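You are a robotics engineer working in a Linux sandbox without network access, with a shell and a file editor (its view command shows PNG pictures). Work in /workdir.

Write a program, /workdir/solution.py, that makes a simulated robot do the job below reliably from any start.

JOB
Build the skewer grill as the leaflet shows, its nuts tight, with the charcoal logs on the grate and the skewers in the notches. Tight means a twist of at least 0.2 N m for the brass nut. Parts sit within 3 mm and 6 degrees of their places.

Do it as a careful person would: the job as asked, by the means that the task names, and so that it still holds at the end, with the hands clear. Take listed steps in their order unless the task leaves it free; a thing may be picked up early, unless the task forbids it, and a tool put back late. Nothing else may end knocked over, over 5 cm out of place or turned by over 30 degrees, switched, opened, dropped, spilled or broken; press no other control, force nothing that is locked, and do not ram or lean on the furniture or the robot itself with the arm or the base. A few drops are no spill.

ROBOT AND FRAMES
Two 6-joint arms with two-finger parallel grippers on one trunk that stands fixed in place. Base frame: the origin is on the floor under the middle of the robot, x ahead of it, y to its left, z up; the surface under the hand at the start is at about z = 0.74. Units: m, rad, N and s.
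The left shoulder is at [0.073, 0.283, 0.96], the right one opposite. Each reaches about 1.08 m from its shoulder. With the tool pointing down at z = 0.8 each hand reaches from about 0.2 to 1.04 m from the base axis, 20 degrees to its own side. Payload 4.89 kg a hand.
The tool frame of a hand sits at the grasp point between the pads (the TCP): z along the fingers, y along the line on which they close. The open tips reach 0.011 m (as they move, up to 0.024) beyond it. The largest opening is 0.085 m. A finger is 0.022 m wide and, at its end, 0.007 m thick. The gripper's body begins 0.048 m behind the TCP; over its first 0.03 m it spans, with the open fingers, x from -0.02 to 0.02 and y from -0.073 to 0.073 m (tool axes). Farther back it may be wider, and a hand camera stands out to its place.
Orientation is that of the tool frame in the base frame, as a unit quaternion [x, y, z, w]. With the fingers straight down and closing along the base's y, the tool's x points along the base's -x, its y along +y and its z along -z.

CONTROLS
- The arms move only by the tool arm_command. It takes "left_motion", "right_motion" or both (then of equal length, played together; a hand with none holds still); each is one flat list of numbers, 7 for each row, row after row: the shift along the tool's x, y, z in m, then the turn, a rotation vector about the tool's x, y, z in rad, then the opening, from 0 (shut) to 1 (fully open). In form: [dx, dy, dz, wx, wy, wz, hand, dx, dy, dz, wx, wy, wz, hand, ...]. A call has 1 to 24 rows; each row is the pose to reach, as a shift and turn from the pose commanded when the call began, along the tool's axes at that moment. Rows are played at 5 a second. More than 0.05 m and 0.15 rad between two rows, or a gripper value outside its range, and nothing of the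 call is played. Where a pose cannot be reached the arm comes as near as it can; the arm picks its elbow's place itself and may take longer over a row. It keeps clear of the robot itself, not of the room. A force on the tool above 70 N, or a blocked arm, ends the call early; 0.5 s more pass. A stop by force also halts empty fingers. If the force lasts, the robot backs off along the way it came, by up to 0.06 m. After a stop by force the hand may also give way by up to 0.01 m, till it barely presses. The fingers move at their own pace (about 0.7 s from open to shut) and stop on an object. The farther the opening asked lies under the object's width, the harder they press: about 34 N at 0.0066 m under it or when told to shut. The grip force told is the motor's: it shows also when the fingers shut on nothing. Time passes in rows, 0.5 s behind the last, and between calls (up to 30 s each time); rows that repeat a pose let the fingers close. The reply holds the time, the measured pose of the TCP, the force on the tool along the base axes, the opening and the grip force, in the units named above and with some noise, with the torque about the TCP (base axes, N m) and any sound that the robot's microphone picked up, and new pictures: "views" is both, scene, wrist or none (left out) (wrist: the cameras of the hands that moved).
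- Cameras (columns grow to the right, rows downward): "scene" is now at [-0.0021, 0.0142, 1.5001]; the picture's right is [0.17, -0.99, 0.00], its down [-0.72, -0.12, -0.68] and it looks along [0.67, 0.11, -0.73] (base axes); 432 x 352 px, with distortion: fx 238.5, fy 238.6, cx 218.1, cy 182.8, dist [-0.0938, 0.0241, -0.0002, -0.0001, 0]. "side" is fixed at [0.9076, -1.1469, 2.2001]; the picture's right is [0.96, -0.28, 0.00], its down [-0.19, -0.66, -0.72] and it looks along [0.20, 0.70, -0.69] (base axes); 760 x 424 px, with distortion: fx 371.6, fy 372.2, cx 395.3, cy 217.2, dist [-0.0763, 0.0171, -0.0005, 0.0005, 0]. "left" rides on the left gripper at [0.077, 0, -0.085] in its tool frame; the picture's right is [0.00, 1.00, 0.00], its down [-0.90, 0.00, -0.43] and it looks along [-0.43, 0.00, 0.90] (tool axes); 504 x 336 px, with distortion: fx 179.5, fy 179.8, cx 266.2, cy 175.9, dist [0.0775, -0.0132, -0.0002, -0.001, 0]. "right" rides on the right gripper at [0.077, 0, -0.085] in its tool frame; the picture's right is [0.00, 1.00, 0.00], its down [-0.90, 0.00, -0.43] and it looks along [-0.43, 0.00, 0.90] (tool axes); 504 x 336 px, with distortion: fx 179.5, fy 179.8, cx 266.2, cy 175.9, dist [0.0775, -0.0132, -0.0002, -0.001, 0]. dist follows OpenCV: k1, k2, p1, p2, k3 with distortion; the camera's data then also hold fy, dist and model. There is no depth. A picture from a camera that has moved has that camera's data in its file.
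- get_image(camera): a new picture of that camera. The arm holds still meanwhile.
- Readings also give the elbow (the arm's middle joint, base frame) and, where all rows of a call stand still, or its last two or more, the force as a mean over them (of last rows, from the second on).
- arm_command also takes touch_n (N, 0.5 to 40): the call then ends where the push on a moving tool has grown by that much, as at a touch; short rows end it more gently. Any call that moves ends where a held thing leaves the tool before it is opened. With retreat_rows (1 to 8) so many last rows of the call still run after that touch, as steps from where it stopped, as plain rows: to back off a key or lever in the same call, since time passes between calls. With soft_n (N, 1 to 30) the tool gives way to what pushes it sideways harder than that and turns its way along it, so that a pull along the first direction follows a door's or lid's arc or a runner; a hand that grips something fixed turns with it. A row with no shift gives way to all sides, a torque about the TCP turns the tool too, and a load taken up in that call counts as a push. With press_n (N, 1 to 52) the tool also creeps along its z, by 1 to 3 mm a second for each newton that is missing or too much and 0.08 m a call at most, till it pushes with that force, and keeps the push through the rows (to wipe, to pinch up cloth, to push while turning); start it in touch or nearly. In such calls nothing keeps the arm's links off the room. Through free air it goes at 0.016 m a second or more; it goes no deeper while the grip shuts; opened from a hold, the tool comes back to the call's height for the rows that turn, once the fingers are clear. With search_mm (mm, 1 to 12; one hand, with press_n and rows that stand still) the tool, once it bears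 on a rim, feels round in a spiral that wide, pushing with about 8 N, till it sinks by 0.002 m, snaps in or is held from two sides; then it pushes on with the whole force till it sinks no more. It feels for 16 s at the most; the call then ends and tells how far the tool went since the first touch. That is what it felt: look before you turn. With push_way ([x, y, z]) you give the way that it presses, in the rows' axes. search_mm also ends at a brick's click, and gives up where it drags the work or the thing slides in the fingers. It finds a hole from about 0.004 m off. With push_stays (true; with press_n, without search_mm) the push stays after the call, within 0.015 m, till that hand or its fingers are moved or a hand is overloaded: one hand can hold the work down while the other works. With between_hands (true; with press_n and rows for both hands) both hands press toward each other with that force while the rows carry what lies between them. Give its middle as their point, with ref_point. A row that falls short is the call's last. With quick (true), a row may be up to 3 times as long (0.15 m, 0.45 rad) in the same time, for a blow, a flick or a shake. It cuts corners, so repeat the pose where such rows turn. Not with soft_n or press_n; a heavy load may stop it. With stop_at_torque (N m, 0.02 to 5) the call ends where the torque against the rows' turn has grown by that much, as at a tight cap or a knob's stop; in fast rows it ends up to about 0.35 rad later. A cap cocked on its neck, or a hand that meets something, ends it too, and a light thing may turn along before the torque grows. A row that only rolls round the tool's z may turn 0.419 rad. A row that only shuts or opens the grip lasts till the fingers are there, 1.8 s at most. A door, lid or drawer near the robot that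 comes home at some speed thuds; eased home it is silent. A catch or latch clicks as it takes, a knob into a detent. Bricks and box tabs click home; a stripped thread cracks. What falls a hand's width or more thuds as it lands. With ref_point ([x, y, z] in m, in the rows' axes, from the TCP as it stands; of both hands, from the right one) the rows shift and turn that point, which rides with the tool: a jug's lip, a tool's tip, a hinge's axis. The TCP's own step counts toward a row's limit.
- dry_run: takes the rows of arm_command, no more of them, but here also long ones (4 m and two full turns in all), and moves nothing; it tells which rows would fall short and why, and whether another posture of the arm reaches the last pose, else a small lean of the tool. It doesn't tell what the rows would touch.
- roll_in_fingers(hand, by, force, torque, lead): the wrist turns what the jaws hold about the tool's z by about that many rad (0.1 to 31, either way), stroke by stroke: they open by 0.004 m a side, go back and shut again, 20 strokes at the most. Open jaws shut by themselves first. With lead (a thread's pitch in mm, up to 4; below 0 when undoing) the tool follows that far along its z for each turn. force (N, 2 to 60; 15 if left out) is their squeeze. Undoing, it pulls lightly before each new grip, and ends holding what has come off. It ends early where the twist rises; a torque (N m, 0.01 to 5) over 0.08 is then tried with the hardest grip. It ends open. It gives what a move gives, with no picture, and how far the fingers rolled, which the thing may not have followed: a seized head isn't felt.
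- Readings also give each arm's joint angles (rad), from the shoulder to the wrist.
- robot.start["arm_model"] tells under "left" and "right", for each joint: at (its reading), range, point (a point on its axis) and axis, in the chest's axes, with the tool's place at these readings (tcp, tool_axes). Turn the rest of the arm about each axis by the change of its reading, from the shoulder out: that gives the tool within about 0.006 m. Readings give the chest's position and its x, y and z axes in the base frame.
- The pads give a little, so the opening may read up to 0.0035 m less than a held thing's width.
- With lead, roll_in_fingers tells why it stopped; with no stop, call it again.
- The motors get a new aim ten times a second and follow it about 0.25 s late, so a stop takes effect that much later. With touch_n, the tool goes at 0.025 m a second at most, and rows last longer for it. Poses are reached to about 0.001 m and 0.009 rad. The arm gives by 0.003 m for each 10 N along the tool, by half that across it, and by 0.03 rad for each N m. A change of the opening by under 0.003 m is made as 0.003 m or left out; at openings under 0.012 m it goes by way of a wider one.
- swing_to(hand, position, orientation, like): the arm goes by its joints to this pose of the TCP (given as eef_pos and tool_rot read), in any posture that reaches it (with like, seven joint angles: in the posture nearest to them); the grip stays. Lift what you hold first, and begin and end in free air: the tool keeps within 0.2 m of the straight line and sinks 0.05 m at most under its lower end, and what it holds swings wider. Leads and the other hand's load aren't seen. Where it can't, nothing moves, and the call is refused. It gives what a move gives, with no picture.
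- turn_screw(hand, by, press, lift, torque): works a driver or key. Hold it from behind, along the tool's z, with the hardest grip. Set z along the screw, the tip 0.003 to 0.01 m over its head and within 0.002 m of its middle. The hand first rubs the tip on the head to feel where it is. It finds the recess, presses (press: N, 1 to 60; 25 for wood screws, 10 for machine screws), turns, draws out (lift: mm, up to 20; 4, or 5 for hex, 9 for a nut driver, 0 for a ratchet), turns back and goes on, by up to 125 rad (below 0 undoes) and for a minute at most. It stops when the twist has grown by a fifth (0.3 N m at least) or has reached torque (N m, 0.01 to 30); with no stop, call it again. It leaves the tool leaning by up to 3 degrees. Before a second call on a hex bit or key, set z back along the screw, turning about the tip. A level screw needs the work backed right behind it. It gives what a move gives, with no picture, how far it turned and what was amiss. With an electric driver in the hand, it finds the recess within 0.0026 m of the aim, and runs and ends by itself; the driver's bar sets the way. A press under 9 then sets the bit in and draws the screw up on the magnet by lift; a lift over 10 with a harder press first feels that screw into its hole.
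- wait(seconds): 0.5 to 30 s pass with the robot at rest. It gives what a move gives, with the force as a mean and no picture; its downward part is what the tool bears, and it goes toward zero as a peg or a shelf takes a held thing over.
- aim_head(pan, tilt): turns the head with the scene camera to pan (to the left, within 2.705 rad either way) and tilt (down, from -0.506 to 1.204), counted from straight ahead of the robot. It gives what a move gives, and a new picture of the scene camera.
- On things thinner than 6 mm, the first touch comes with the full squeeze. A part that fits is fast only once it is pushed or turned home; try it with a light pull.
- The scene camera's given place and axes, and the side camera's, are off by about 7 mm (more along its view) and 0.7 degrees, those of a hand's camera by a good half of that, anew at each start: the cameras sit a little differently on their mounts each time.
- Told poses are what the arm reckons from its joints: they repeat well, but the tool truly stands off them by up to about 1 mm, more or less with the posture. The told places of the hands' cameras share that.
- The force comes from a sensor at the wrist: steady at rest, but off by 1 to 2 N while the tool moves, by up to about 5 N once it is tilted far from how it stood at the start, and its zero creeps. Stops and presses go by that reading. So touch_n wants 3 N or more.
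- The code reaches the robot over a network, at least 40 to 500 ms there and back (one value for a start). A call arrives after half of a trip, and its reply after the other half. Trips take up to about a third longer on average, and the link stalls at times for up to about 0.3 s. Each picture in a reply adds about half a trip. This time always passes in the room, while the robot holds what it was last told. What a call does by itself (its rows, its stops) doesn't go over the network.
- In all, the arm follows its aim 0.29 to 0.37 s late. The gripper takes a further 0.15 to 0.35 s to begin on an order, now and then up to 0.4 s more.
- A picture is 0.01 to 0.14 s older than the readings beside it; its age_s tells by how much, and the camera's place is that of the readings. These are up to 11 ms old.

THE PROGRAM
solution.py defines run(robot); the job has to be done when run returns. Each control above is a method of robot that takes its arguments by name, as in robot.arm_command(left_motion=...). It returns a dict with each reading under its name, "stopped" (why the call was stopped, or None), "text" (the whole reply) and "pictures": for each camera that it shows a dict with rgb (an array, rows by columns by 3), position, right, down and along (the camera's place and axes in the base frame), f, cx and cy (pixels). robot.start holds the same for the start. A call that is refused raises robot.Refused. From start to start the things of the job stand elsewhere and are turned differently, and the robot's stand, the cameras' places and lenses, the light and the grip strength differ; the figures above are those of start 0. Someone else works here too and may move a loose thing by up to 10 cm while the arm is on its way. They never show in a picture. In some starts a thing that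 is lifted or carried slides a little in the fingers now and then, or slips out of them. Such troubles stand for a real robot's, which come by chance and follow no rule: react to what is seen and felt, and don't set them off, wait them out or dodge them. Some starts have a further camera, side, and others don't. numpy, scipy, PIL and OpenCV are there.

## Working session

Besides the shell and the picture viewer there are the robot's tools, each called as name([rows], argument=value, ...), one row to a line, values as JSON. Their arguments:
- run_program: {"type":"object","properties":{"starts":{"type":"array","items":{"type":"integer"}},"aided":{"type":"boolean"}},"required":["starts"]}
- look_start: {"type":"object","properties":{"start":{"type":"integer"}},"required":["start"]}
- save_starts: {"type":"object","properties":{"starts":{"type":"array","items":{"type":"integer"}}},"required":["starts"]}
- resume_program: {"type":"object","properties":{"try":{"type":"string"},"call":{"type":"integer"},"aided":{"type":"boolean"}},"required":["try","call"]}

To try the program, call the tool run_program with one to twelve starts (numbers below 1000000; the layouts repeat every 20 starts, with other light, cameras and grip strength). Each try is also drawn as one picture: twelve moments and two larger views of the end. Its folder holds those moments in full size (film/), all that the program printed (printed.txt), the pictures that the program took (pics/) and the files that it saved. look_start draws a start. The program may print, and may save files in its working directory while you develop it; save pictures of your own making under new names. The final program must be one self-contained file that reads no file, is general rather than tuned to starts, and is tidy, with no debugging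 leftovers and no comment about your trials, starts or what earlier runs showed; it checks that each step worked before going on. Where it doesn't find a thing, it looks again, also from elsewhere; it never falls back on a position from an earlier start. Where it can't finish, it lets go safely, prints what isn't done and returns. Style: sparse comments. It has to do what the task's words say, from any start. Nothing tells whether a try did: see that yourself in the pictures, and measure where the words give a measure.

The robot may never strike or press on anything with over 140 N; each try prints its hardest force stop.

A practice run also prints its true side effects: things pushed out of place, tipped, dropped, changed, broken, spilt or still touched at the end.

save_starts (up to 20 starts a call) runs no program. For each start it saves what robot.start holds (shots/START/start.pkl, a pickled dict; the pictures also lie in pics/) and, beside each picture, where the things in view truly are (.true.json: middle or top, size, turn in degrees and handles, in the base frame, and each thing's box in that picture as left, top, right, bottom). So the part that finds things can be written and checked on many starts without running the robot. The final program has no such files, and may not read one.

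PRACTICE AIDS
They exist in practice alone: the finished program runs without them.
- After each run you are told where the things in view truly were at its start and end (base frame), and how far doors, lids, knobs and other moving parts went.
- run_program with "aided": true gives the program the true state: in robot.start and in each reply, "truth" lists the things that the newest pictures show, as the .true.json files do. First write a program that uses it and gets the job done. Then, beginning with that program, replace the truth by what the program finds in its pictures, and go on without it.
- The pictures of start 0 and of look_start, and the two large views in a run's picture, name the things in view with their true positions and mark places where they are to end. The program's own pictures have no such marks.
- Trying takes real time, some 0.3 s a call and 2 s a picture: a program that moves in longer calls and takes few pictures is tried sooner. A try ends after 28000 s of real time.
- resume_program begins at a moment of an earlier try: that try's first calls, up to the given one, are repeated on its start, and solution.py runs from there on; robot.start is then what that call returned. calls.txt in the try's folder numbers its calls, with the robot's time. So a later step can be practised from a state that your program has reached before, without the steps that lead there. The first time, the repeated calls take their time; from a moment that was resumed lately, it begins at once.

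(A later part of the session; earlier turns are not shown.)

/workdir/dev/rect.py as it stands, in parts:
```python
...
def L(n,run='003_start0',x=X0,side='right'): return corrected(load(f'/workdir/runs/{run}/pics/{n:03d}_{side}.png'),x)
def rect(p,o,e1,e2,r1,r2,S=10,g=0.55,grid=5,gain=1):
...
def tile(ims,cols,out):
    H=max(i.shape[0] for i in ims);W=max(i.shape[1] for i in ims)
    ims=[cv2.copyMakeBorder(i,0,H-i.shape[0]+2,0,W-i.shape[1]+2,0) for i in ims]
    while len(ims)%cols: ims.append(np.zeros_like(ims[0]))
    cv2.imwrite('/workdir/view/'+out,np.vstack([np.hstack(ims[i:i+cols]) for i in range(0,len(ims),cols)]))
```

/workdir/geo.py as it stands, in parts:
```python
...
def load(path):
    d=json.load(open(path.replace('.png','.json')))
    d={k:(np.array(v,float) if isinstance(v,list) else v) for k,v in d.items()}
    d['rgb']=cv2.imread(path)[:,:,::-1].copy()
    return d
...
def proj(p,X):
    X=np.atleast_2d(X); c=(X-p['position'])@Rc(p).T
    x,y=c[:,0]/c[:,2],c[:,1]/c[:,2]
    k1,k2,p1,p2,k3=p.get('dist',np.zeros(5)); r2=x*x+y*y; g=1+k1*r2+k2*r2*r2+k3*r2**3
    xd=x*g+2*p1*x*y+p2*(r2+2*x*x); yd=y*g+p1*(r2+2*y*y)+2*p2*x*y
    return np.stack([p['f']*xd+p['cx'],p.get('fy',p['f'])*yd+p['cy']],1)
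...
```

View /workdir/view/a.png

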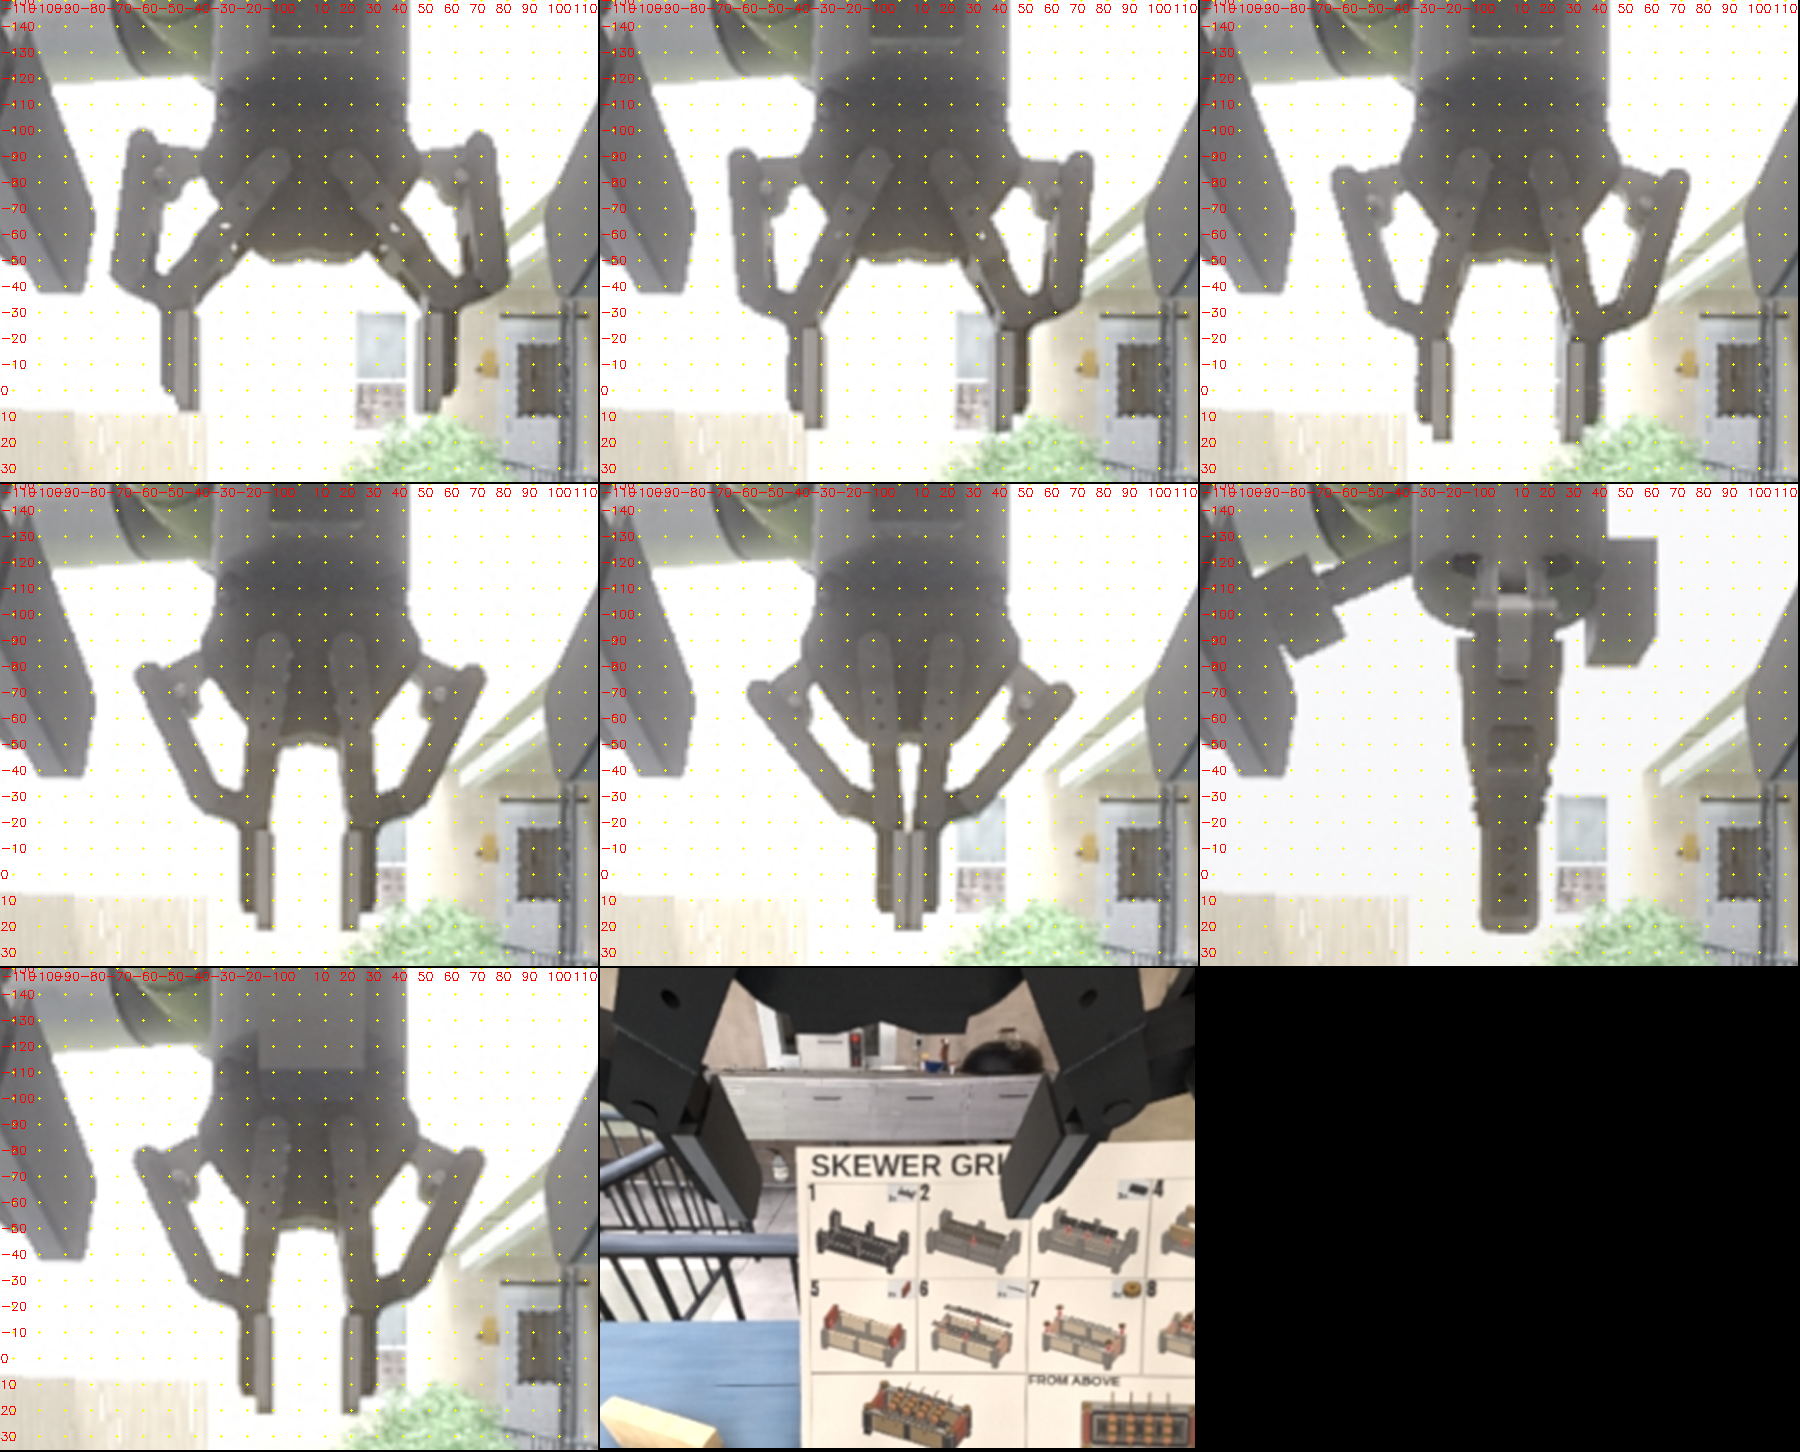

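```bash
cd /workdir/dev
python3 - <<'E'
from rect import *
ims=[]
for s,run in ((0,5),(7,5),(12,6),(15,6)):
    L_=pickle.load(open(f'../runs/00{run}_start{s}/log.pkl','rb'))
    G=[r for t,r in L_ if t=='part']
    p=G[-1]['pictures']['left']
    ims.append(cv2.resize(((p['rgb'][:,:,::-1]/255)**0.7*255).astype(np.uint8),None,fx=1.8,fy=1.8,interpolation=cv2.INTER_CUBIC))
tile(ims,2,'a.png')
ims=[]
for s in range(20):
    L_=pickle.load(open(f'../runs/00{5+s//10}_start{s}/log.pkl','rb'))
    G=[r for t,r in L_ if t=='survey']
    p=G[1]['pictures']['left']
    ims.append(p['rgb'][:300,20:480,::-1])
tile(ims,4,'b.png')
E
```

```text
(no output)
```

View /workdir/view/a.png

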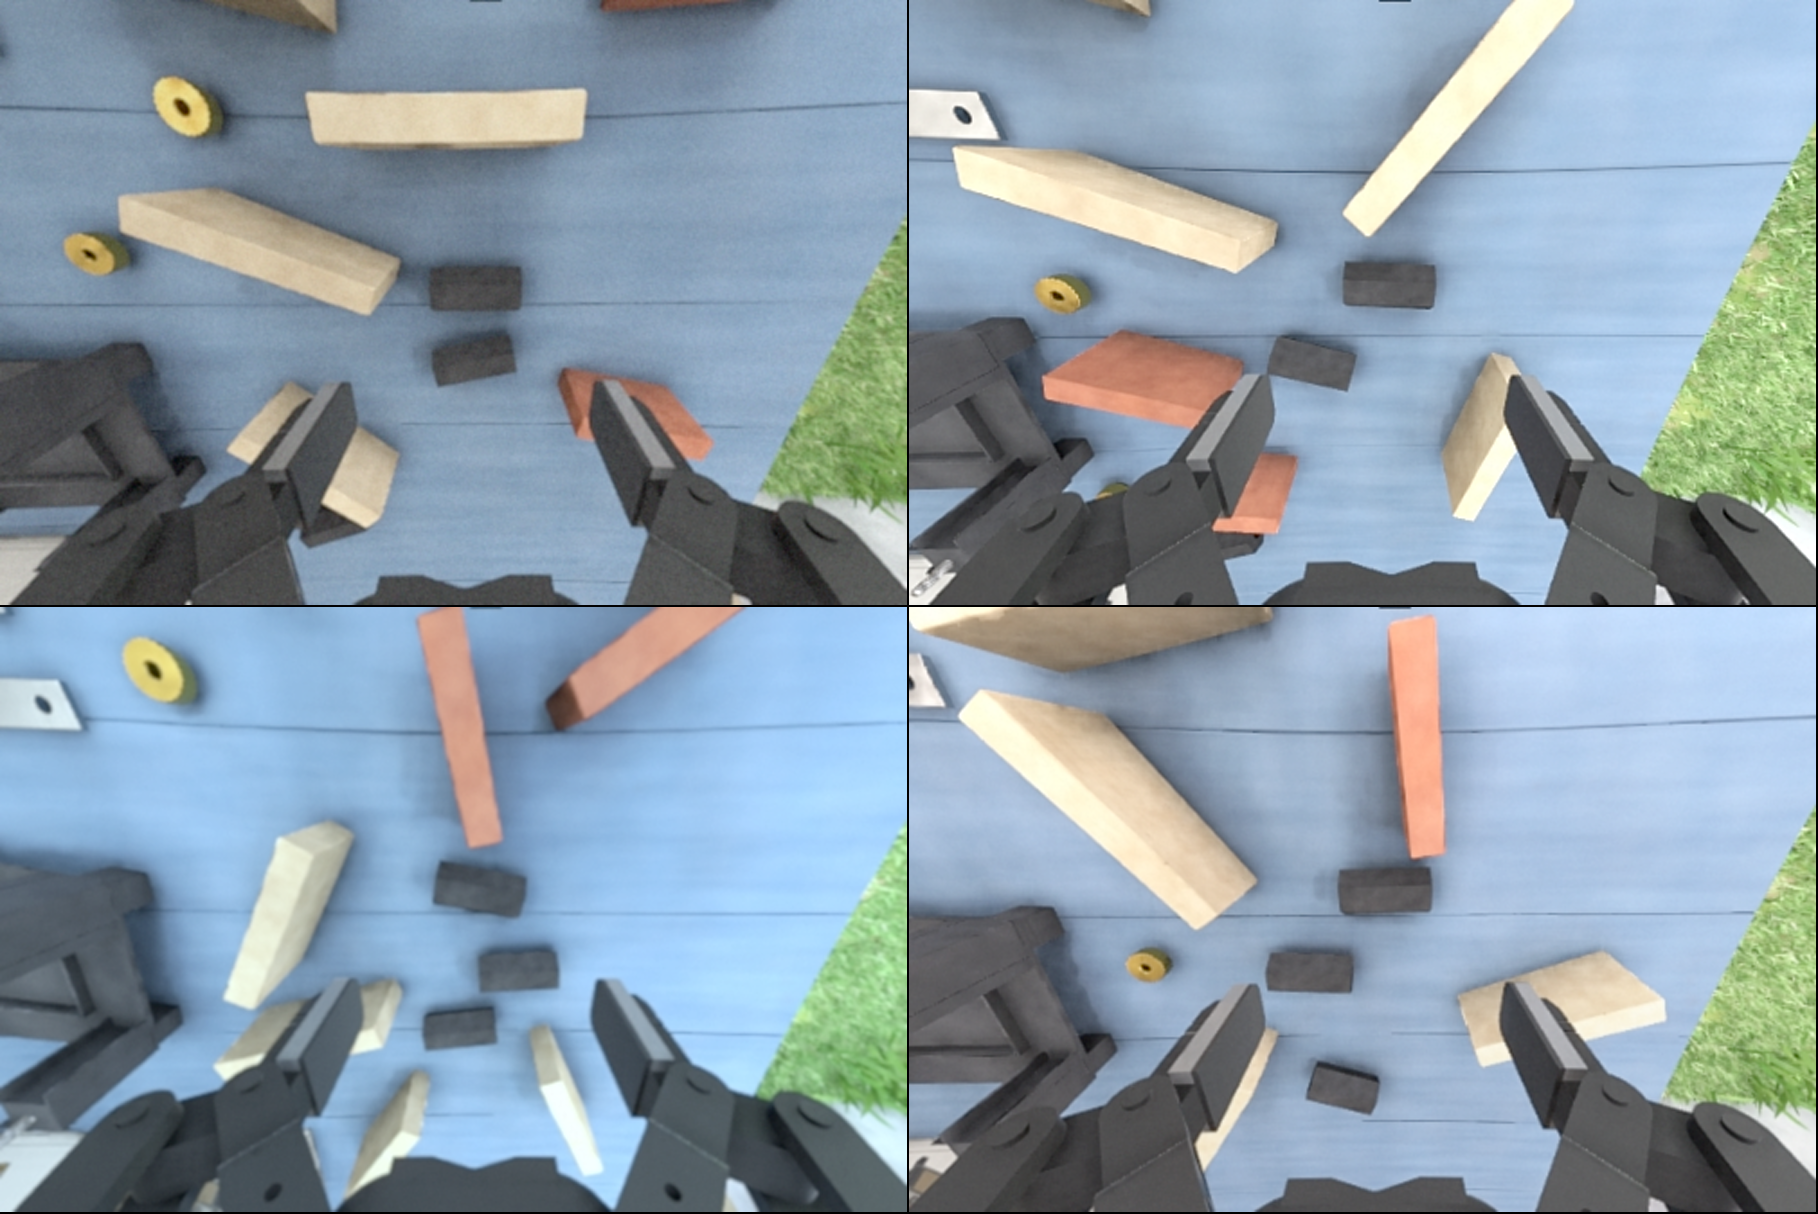

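View /workdir/view/b.png

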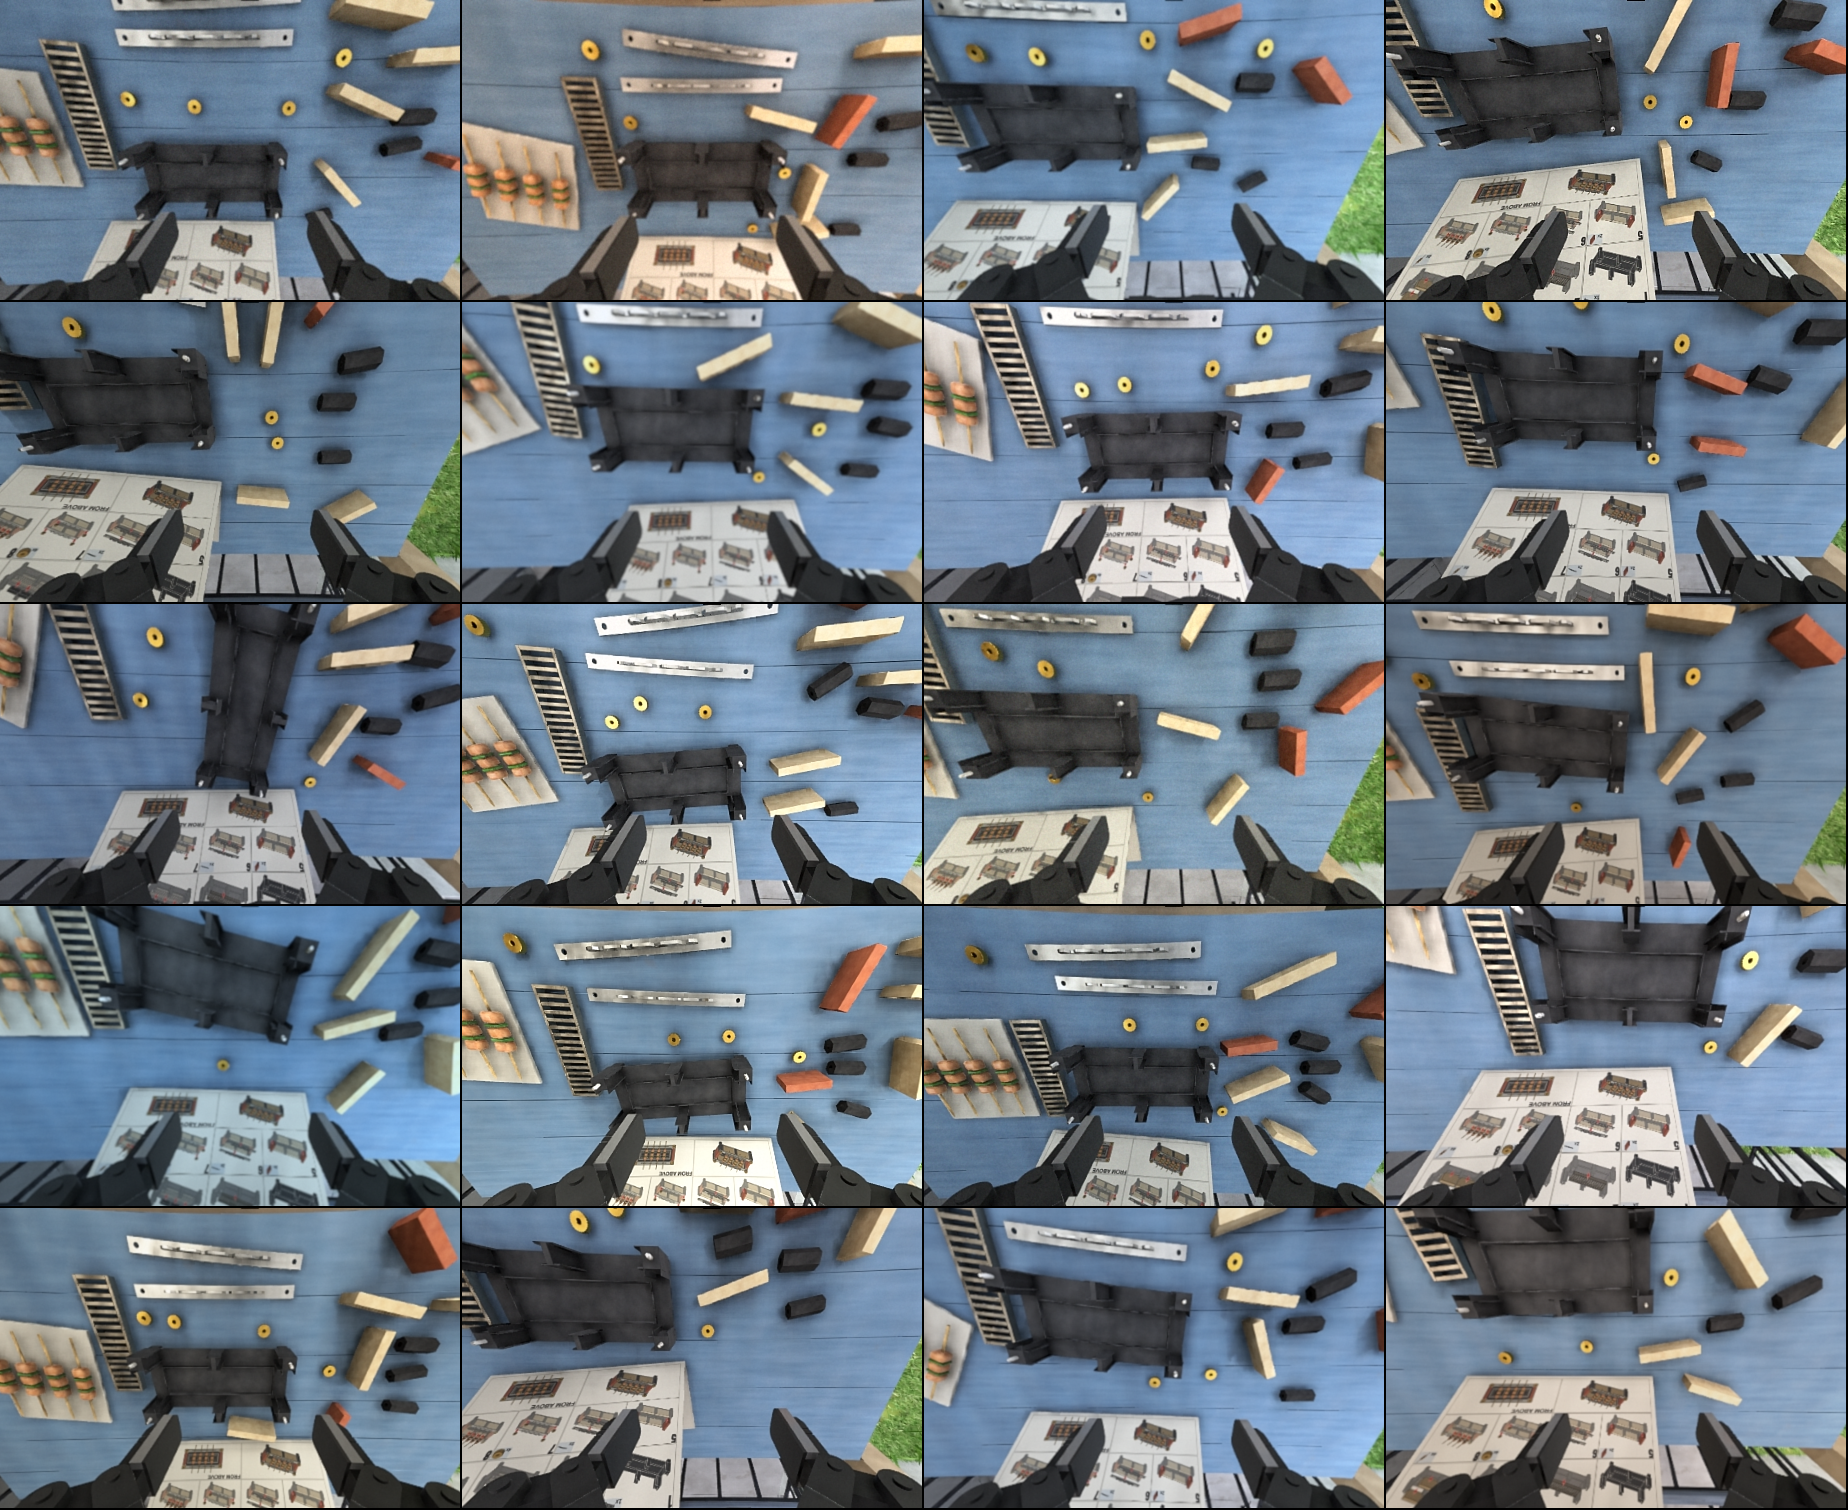

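```bash
cd /workdir/dev; python3 - <<'E'
from rect import *
def ax(a): a=np.radians(a); return np.array([np.cos(a),np.sin(a),0]),np.array([-np.sin(a),np.cos(a),0])
ims=[]
e1,e2=ax(-3.0); o=np.array([0.6867,-0.1545,0.7583])
ims.append(rect(L(54),o,e1,e2,(-60,120),(-34,34),S=5,g=0.8))
ims.append(rect(L(52),o,e1,e2,(-120,60),(-34,34),S=5,g=0.8))
e1,e2=ax(90.65); o=np.array([0.5628,0.085,0.745])
ims.append(rect(L(48),o,e1,e2,(-155,25),(-16,16),S=5,g=0.8))
ims.append(rect(L(46),o+[0,0,0.017],e1,e2,(-100,80),(-16,16),S=5,g=0.8))
ims.append(rect(L(50),o-[0,0,0.005]-e2*-0.002,e1,[0,0,-1],(-100,80),(-28,2),S=5,g=0.8))
ims.append(rect(L(40),o-[0,0,0.005]-e2*0.002,e1,[0,0,-1],(-100,80),(-28,2),S=5,g=0.8))
e1,e2=ax(-2.0); o=np.array([0.729,-0.2945,0.7595])
ims.append(rect(L(56),o,e1,e2,(-70,110),(-18,18),S=5,g=0.8))
ims.append(rect(L(59),o,e1,e2,(-110,70),(-18,18),S=5,g=0.8))
o=np.array([0.6575,-0.0689,0.7549])
ims.append(np.hstack([rect(L(n),o,[1,0,0],[0,1,0],(-18,18),(-18,18),S=6,g=0.8) for n in (54,48,35,40)]))
ims.append(np.hstack([rect(L(n),o-[0,0,0.002],[1,0,0],[0,1,0],(-18,18),(-18,18),S=6,g=0.8) for n in (54,48,35,40)]))
tile(ims,2,'a.png')
# leaflet from above: homography by nut centres
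from scipy.ndimage import map_coordinates
acc=[]
n = np.array([-0.866, 0, 0.5]); u = np.array([0.5, 0, 0.866])
ref=None
for k in (8,10,11,12):
    try: p=L(k)
    except Exception as e: continue
    a=np.arange(-110,30,1/10)*-1;b=np.arange(95,0,-1/10)
    A,B=np.meshgrid(np.arange(-10,-150,-0.1),b)
    X=np.array([0.953,0,0.741])+(A[...,None]*np.array([0,1,0])+B[...,None]*u)/1000
    uv=proj(p,X.reshape(-1,3)).reshape(*A.shape,2).astype(np.float32)
    im=cv2.remap(p['rgb'][:,:,::-1],uv[...,0],uv[...,1],cv2.INTER_LANCZOS4).astype(np.float32)
    g=cv2.cvtColor(im,cv2.COLOR_BGR2GRAY)
    if ref is None: ref=g; acc.append(im); continue
    H=np.eye(3,dtype=np.float32)
    try:
        for sg in (31,9):
            _,H=cv2.findTransformECC(cv2.GaussianBlur(ref,(0,0),sg/3),cv2.GaussianBlur(g,(0,0),sg/3),H,cv2.MOTION_HOMOGRAPHY,(3,60,1e-6))
        acc.append(cv2.warpPerspective(im,H,g.shape[::-1],flags=cv2.INTER_CUBIC|cv2.WARP_INVERSE_MAP))
    except Exception as e: print(k,'fail')
m=np.median(acc,0).astype(np.float32); m=m+1.2*(m-cv2.GaussianBlur(m,(0,0),8))
cv2.imwrite('../view/b.png',np.clip((np.clip(m,0,255)/170)**0.7*255,0,255).astype(np.uint8)[150:880]); print(len(acc))
E
```

```text
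4
```

View /workdir/view/a.png

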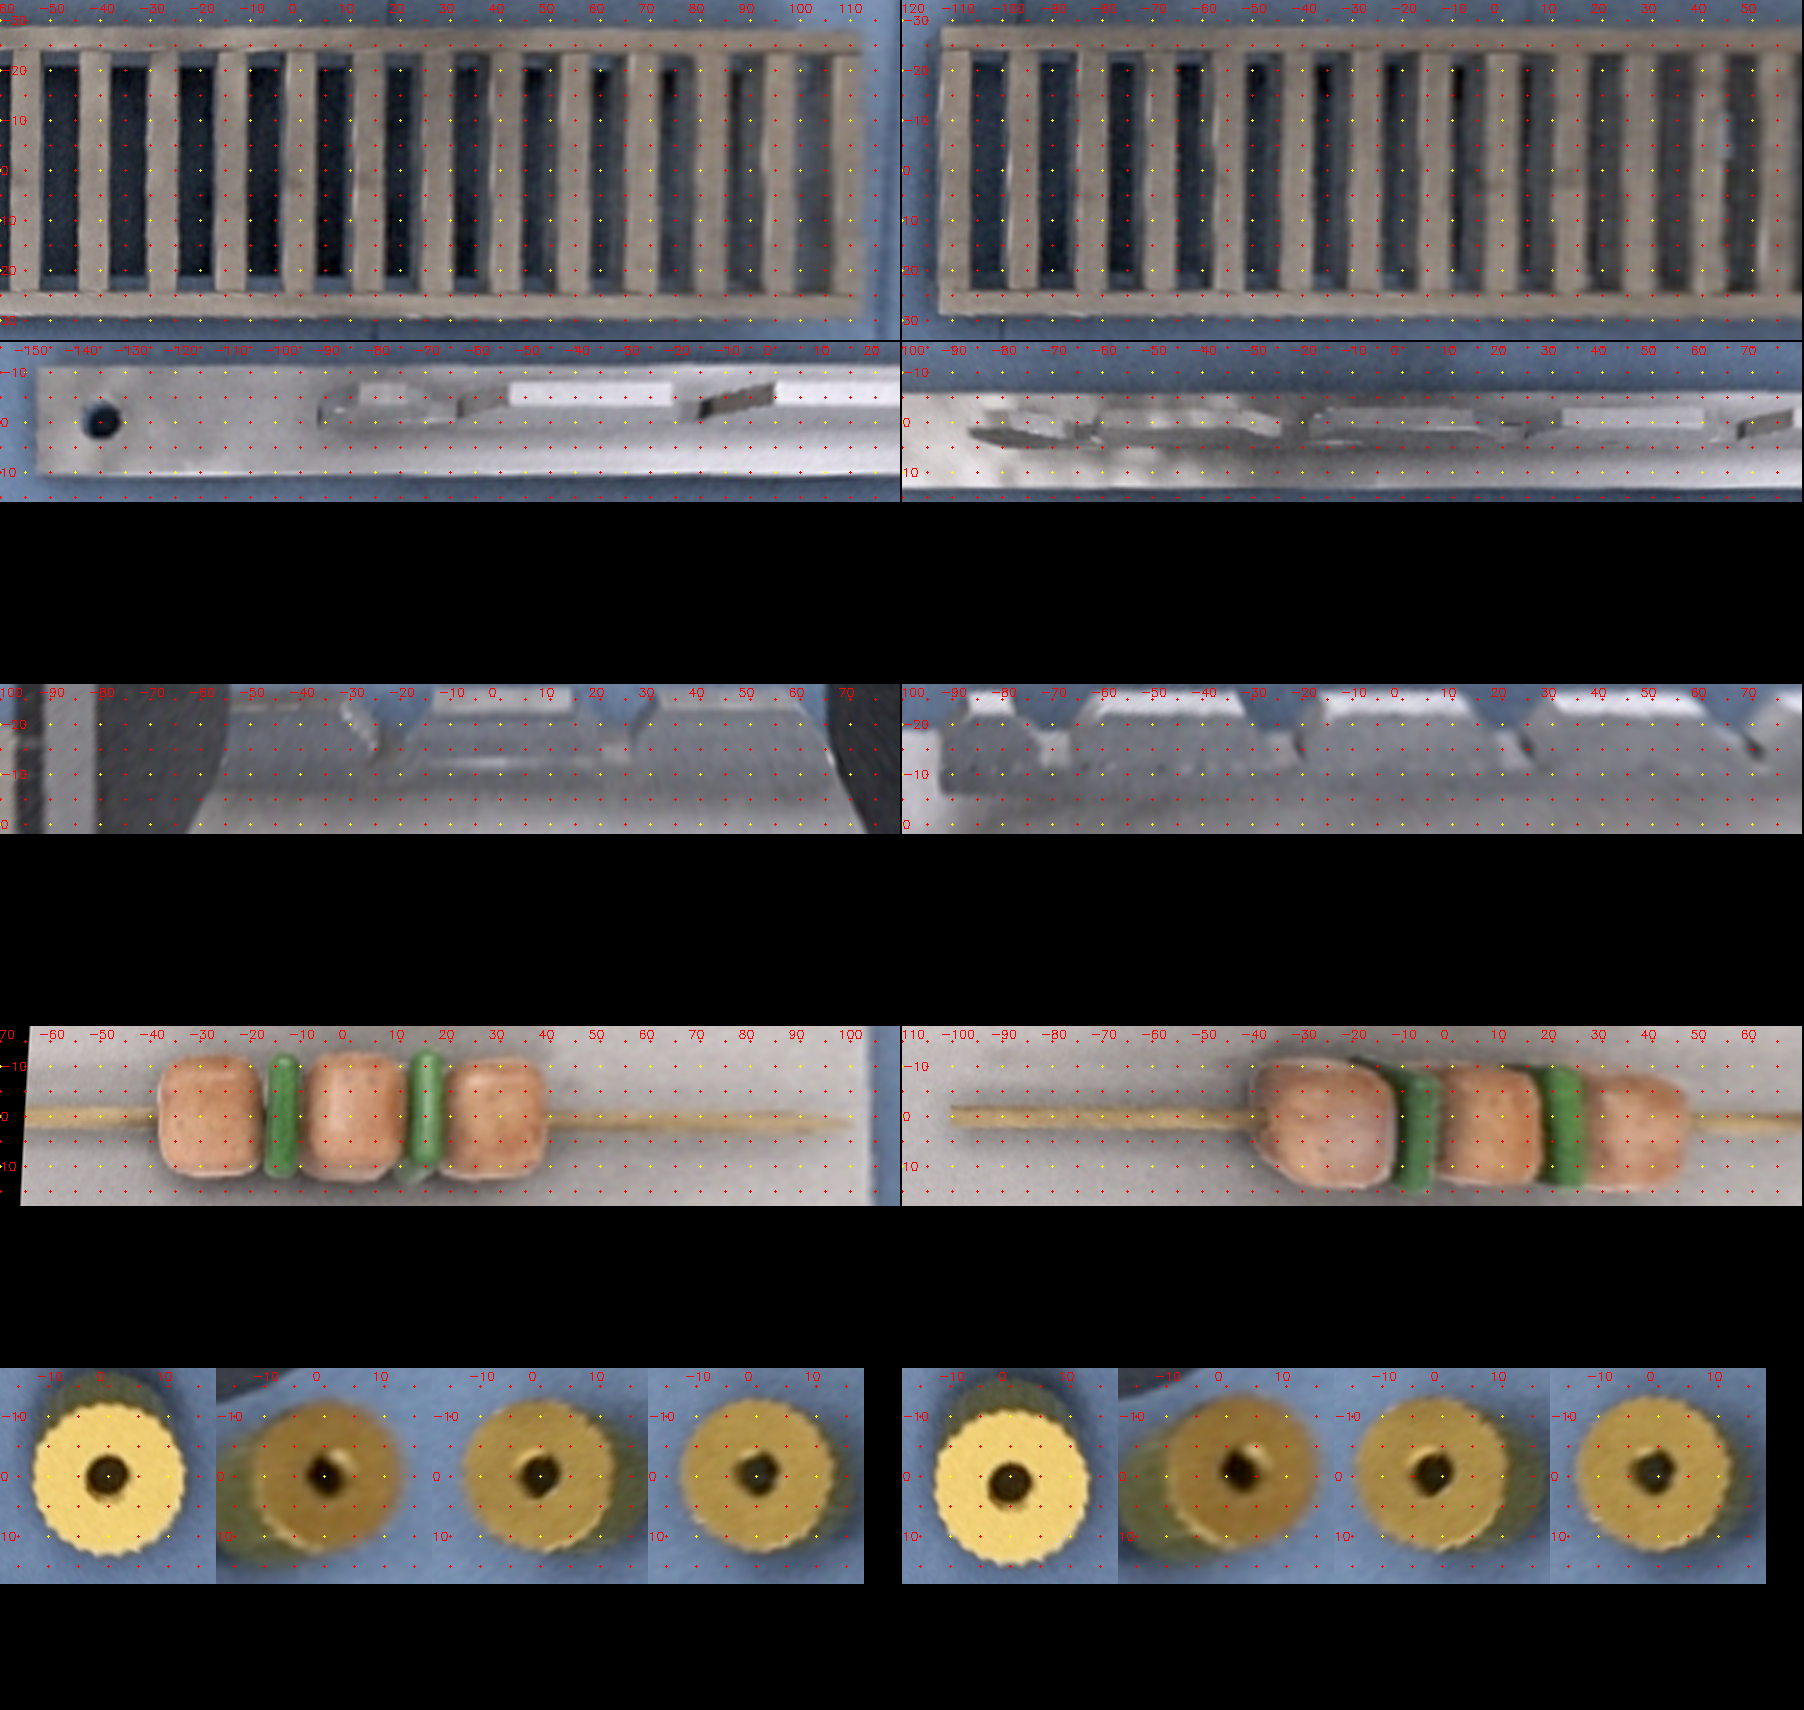

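View /workdir/view/b.png

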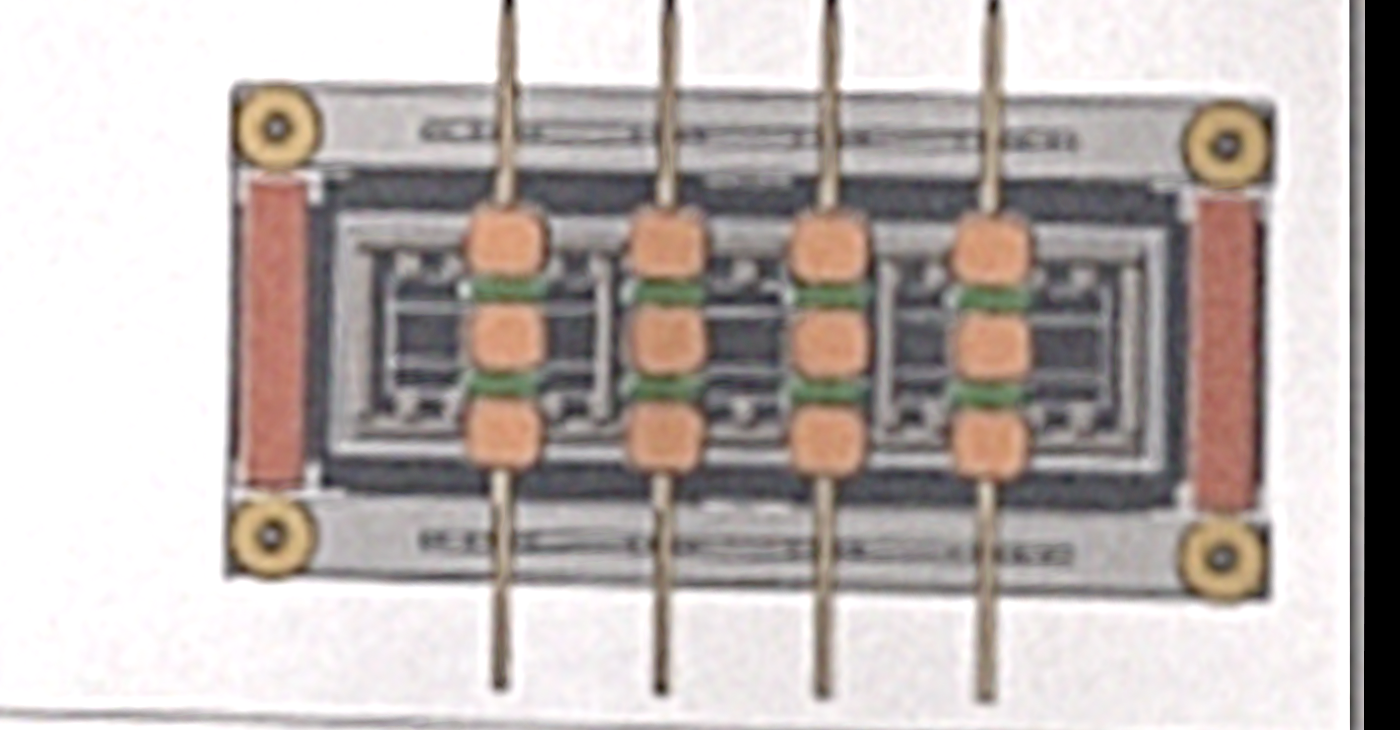

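```bash
cd /workdir; ls; ls dev runs; cat dev/base1.py
```

```text
dev
geo.py
grid.py
leaf.py
mont.py
pics
runs
shots
solution.py
start0
up.py
view
dev:
ba.py
ba2.py
base0.py
base1.py
rect.py

runs:
002_start8
003_start0
005_start0
005_start1
005_start2
005_start3
005_start4
005_start5
005_start6
005_start7
005_start8
005_start9
006_start10
006_start11
006_start12
006_start13
006_start14
006_start15
006_start16
006_start17
006_start18
006_start19
import numpy as np, cv2, time, pickle
from scipy.spatial.transform import Rotation as Rot

def down(yaw=0.0, pitch=0.0, roll=0.0):
    return (Rot.from_euler('z', yaw) * Rot.from_euler('y', -pitch) * Rot.from_euler('x', roll) * Rot.from_quat([0, 1, 0, 0])).as_matrix()
LOG = []
class Arm:
    def __init__(s, robot, side):
        s.r, s.side, s.grip = robot, side, 1.0
        s.take(robot.start); s.cp, s.cR, s.a = s.p, s.R, np.zeros(3)
        s.cR = np.array(robot.start['arm_model'][side]['tool_axes']).T
        u, _, v = np.linalg.svd(s.cR); s.cR = u @ v
    def take(s, rep):
        s.p = np.array(rep[s.side + '_eef_pos']); s.R = Rot.from_quat(rep[s.side + '_tool_rot']).as_matrix()
        s.f = np.array(rep[s.side + '_force']); s.open = rep[s.side + '_opening']
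def go(targets, hold=1, views=None, tag='', **kw):
    n = 1
    for s, (p, a) in targets.items():
        n = max(n, int(np.ceil(max(np.linalg.norm(np.array(p) - s.cp) / 0.045, np.linalg.norm(np.array(a) - s.a) / 0.135))))
    path = {s: [(s.cp + (np.array(p) - s.cp) * min(1, i / n), s.a + (np.array(a) - s.a) * min(1, i / n)) for i in range(1, n + hold + 1)] for s, (p, a) in targets.items()}
    for k in range(0, n + hold, 24):
        args = dict(kw)
        for s in targets:
            part = path[s][k:k + 24]
            args[s.side + '_motion'] = [float(x) for p, a in part for x in (*(s.cR.T @ (p - s.cp)), *Rot.from_matrix(s.cR.T @ down(*a)).as_rotvec(), s.grip)]
            s.cp, s.a = part[-1]; s.cR = down(*s.a)
        if k + 24 >= n + hold and views: args['views'] = views
        rep = s.r.arm_command(**args)
    LOG.append((tag, rep))
    for s in targets:
        s.take(rep)

        if np.linalg.norm(s.p - s.cp) > 0.003: s.cp, s.cR = s.p, s.R
    return rep
def survey(L, R):
    r = np.radians
    go({L: ([*L.cp[:2], 1.08], (0, 0, 0)), R: ([*R.cp[:2], 1.08], (0, 0, 0))})
    for x, y, yaw, pitch in ((0.52, 0.15, 0, 0), (0.72, 0.15, 0, 0), (0.80, 0.38, 50, -10), (0.76, 0.58, -50, 0), (0.60, 0.40, -100, -15), (0.50, 0.55, -20, 10), (0.60, 0.42, 80, -10), (0.66, 0.36, 0, -20)):
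        go({L: ([x, y, 1.05], (r(yaw), r(pitch), 0)), R: ([x, y - 0.62, 1.05], (r(yaw), r(pitch), 0))}, views='wrist', tag='survey')
```

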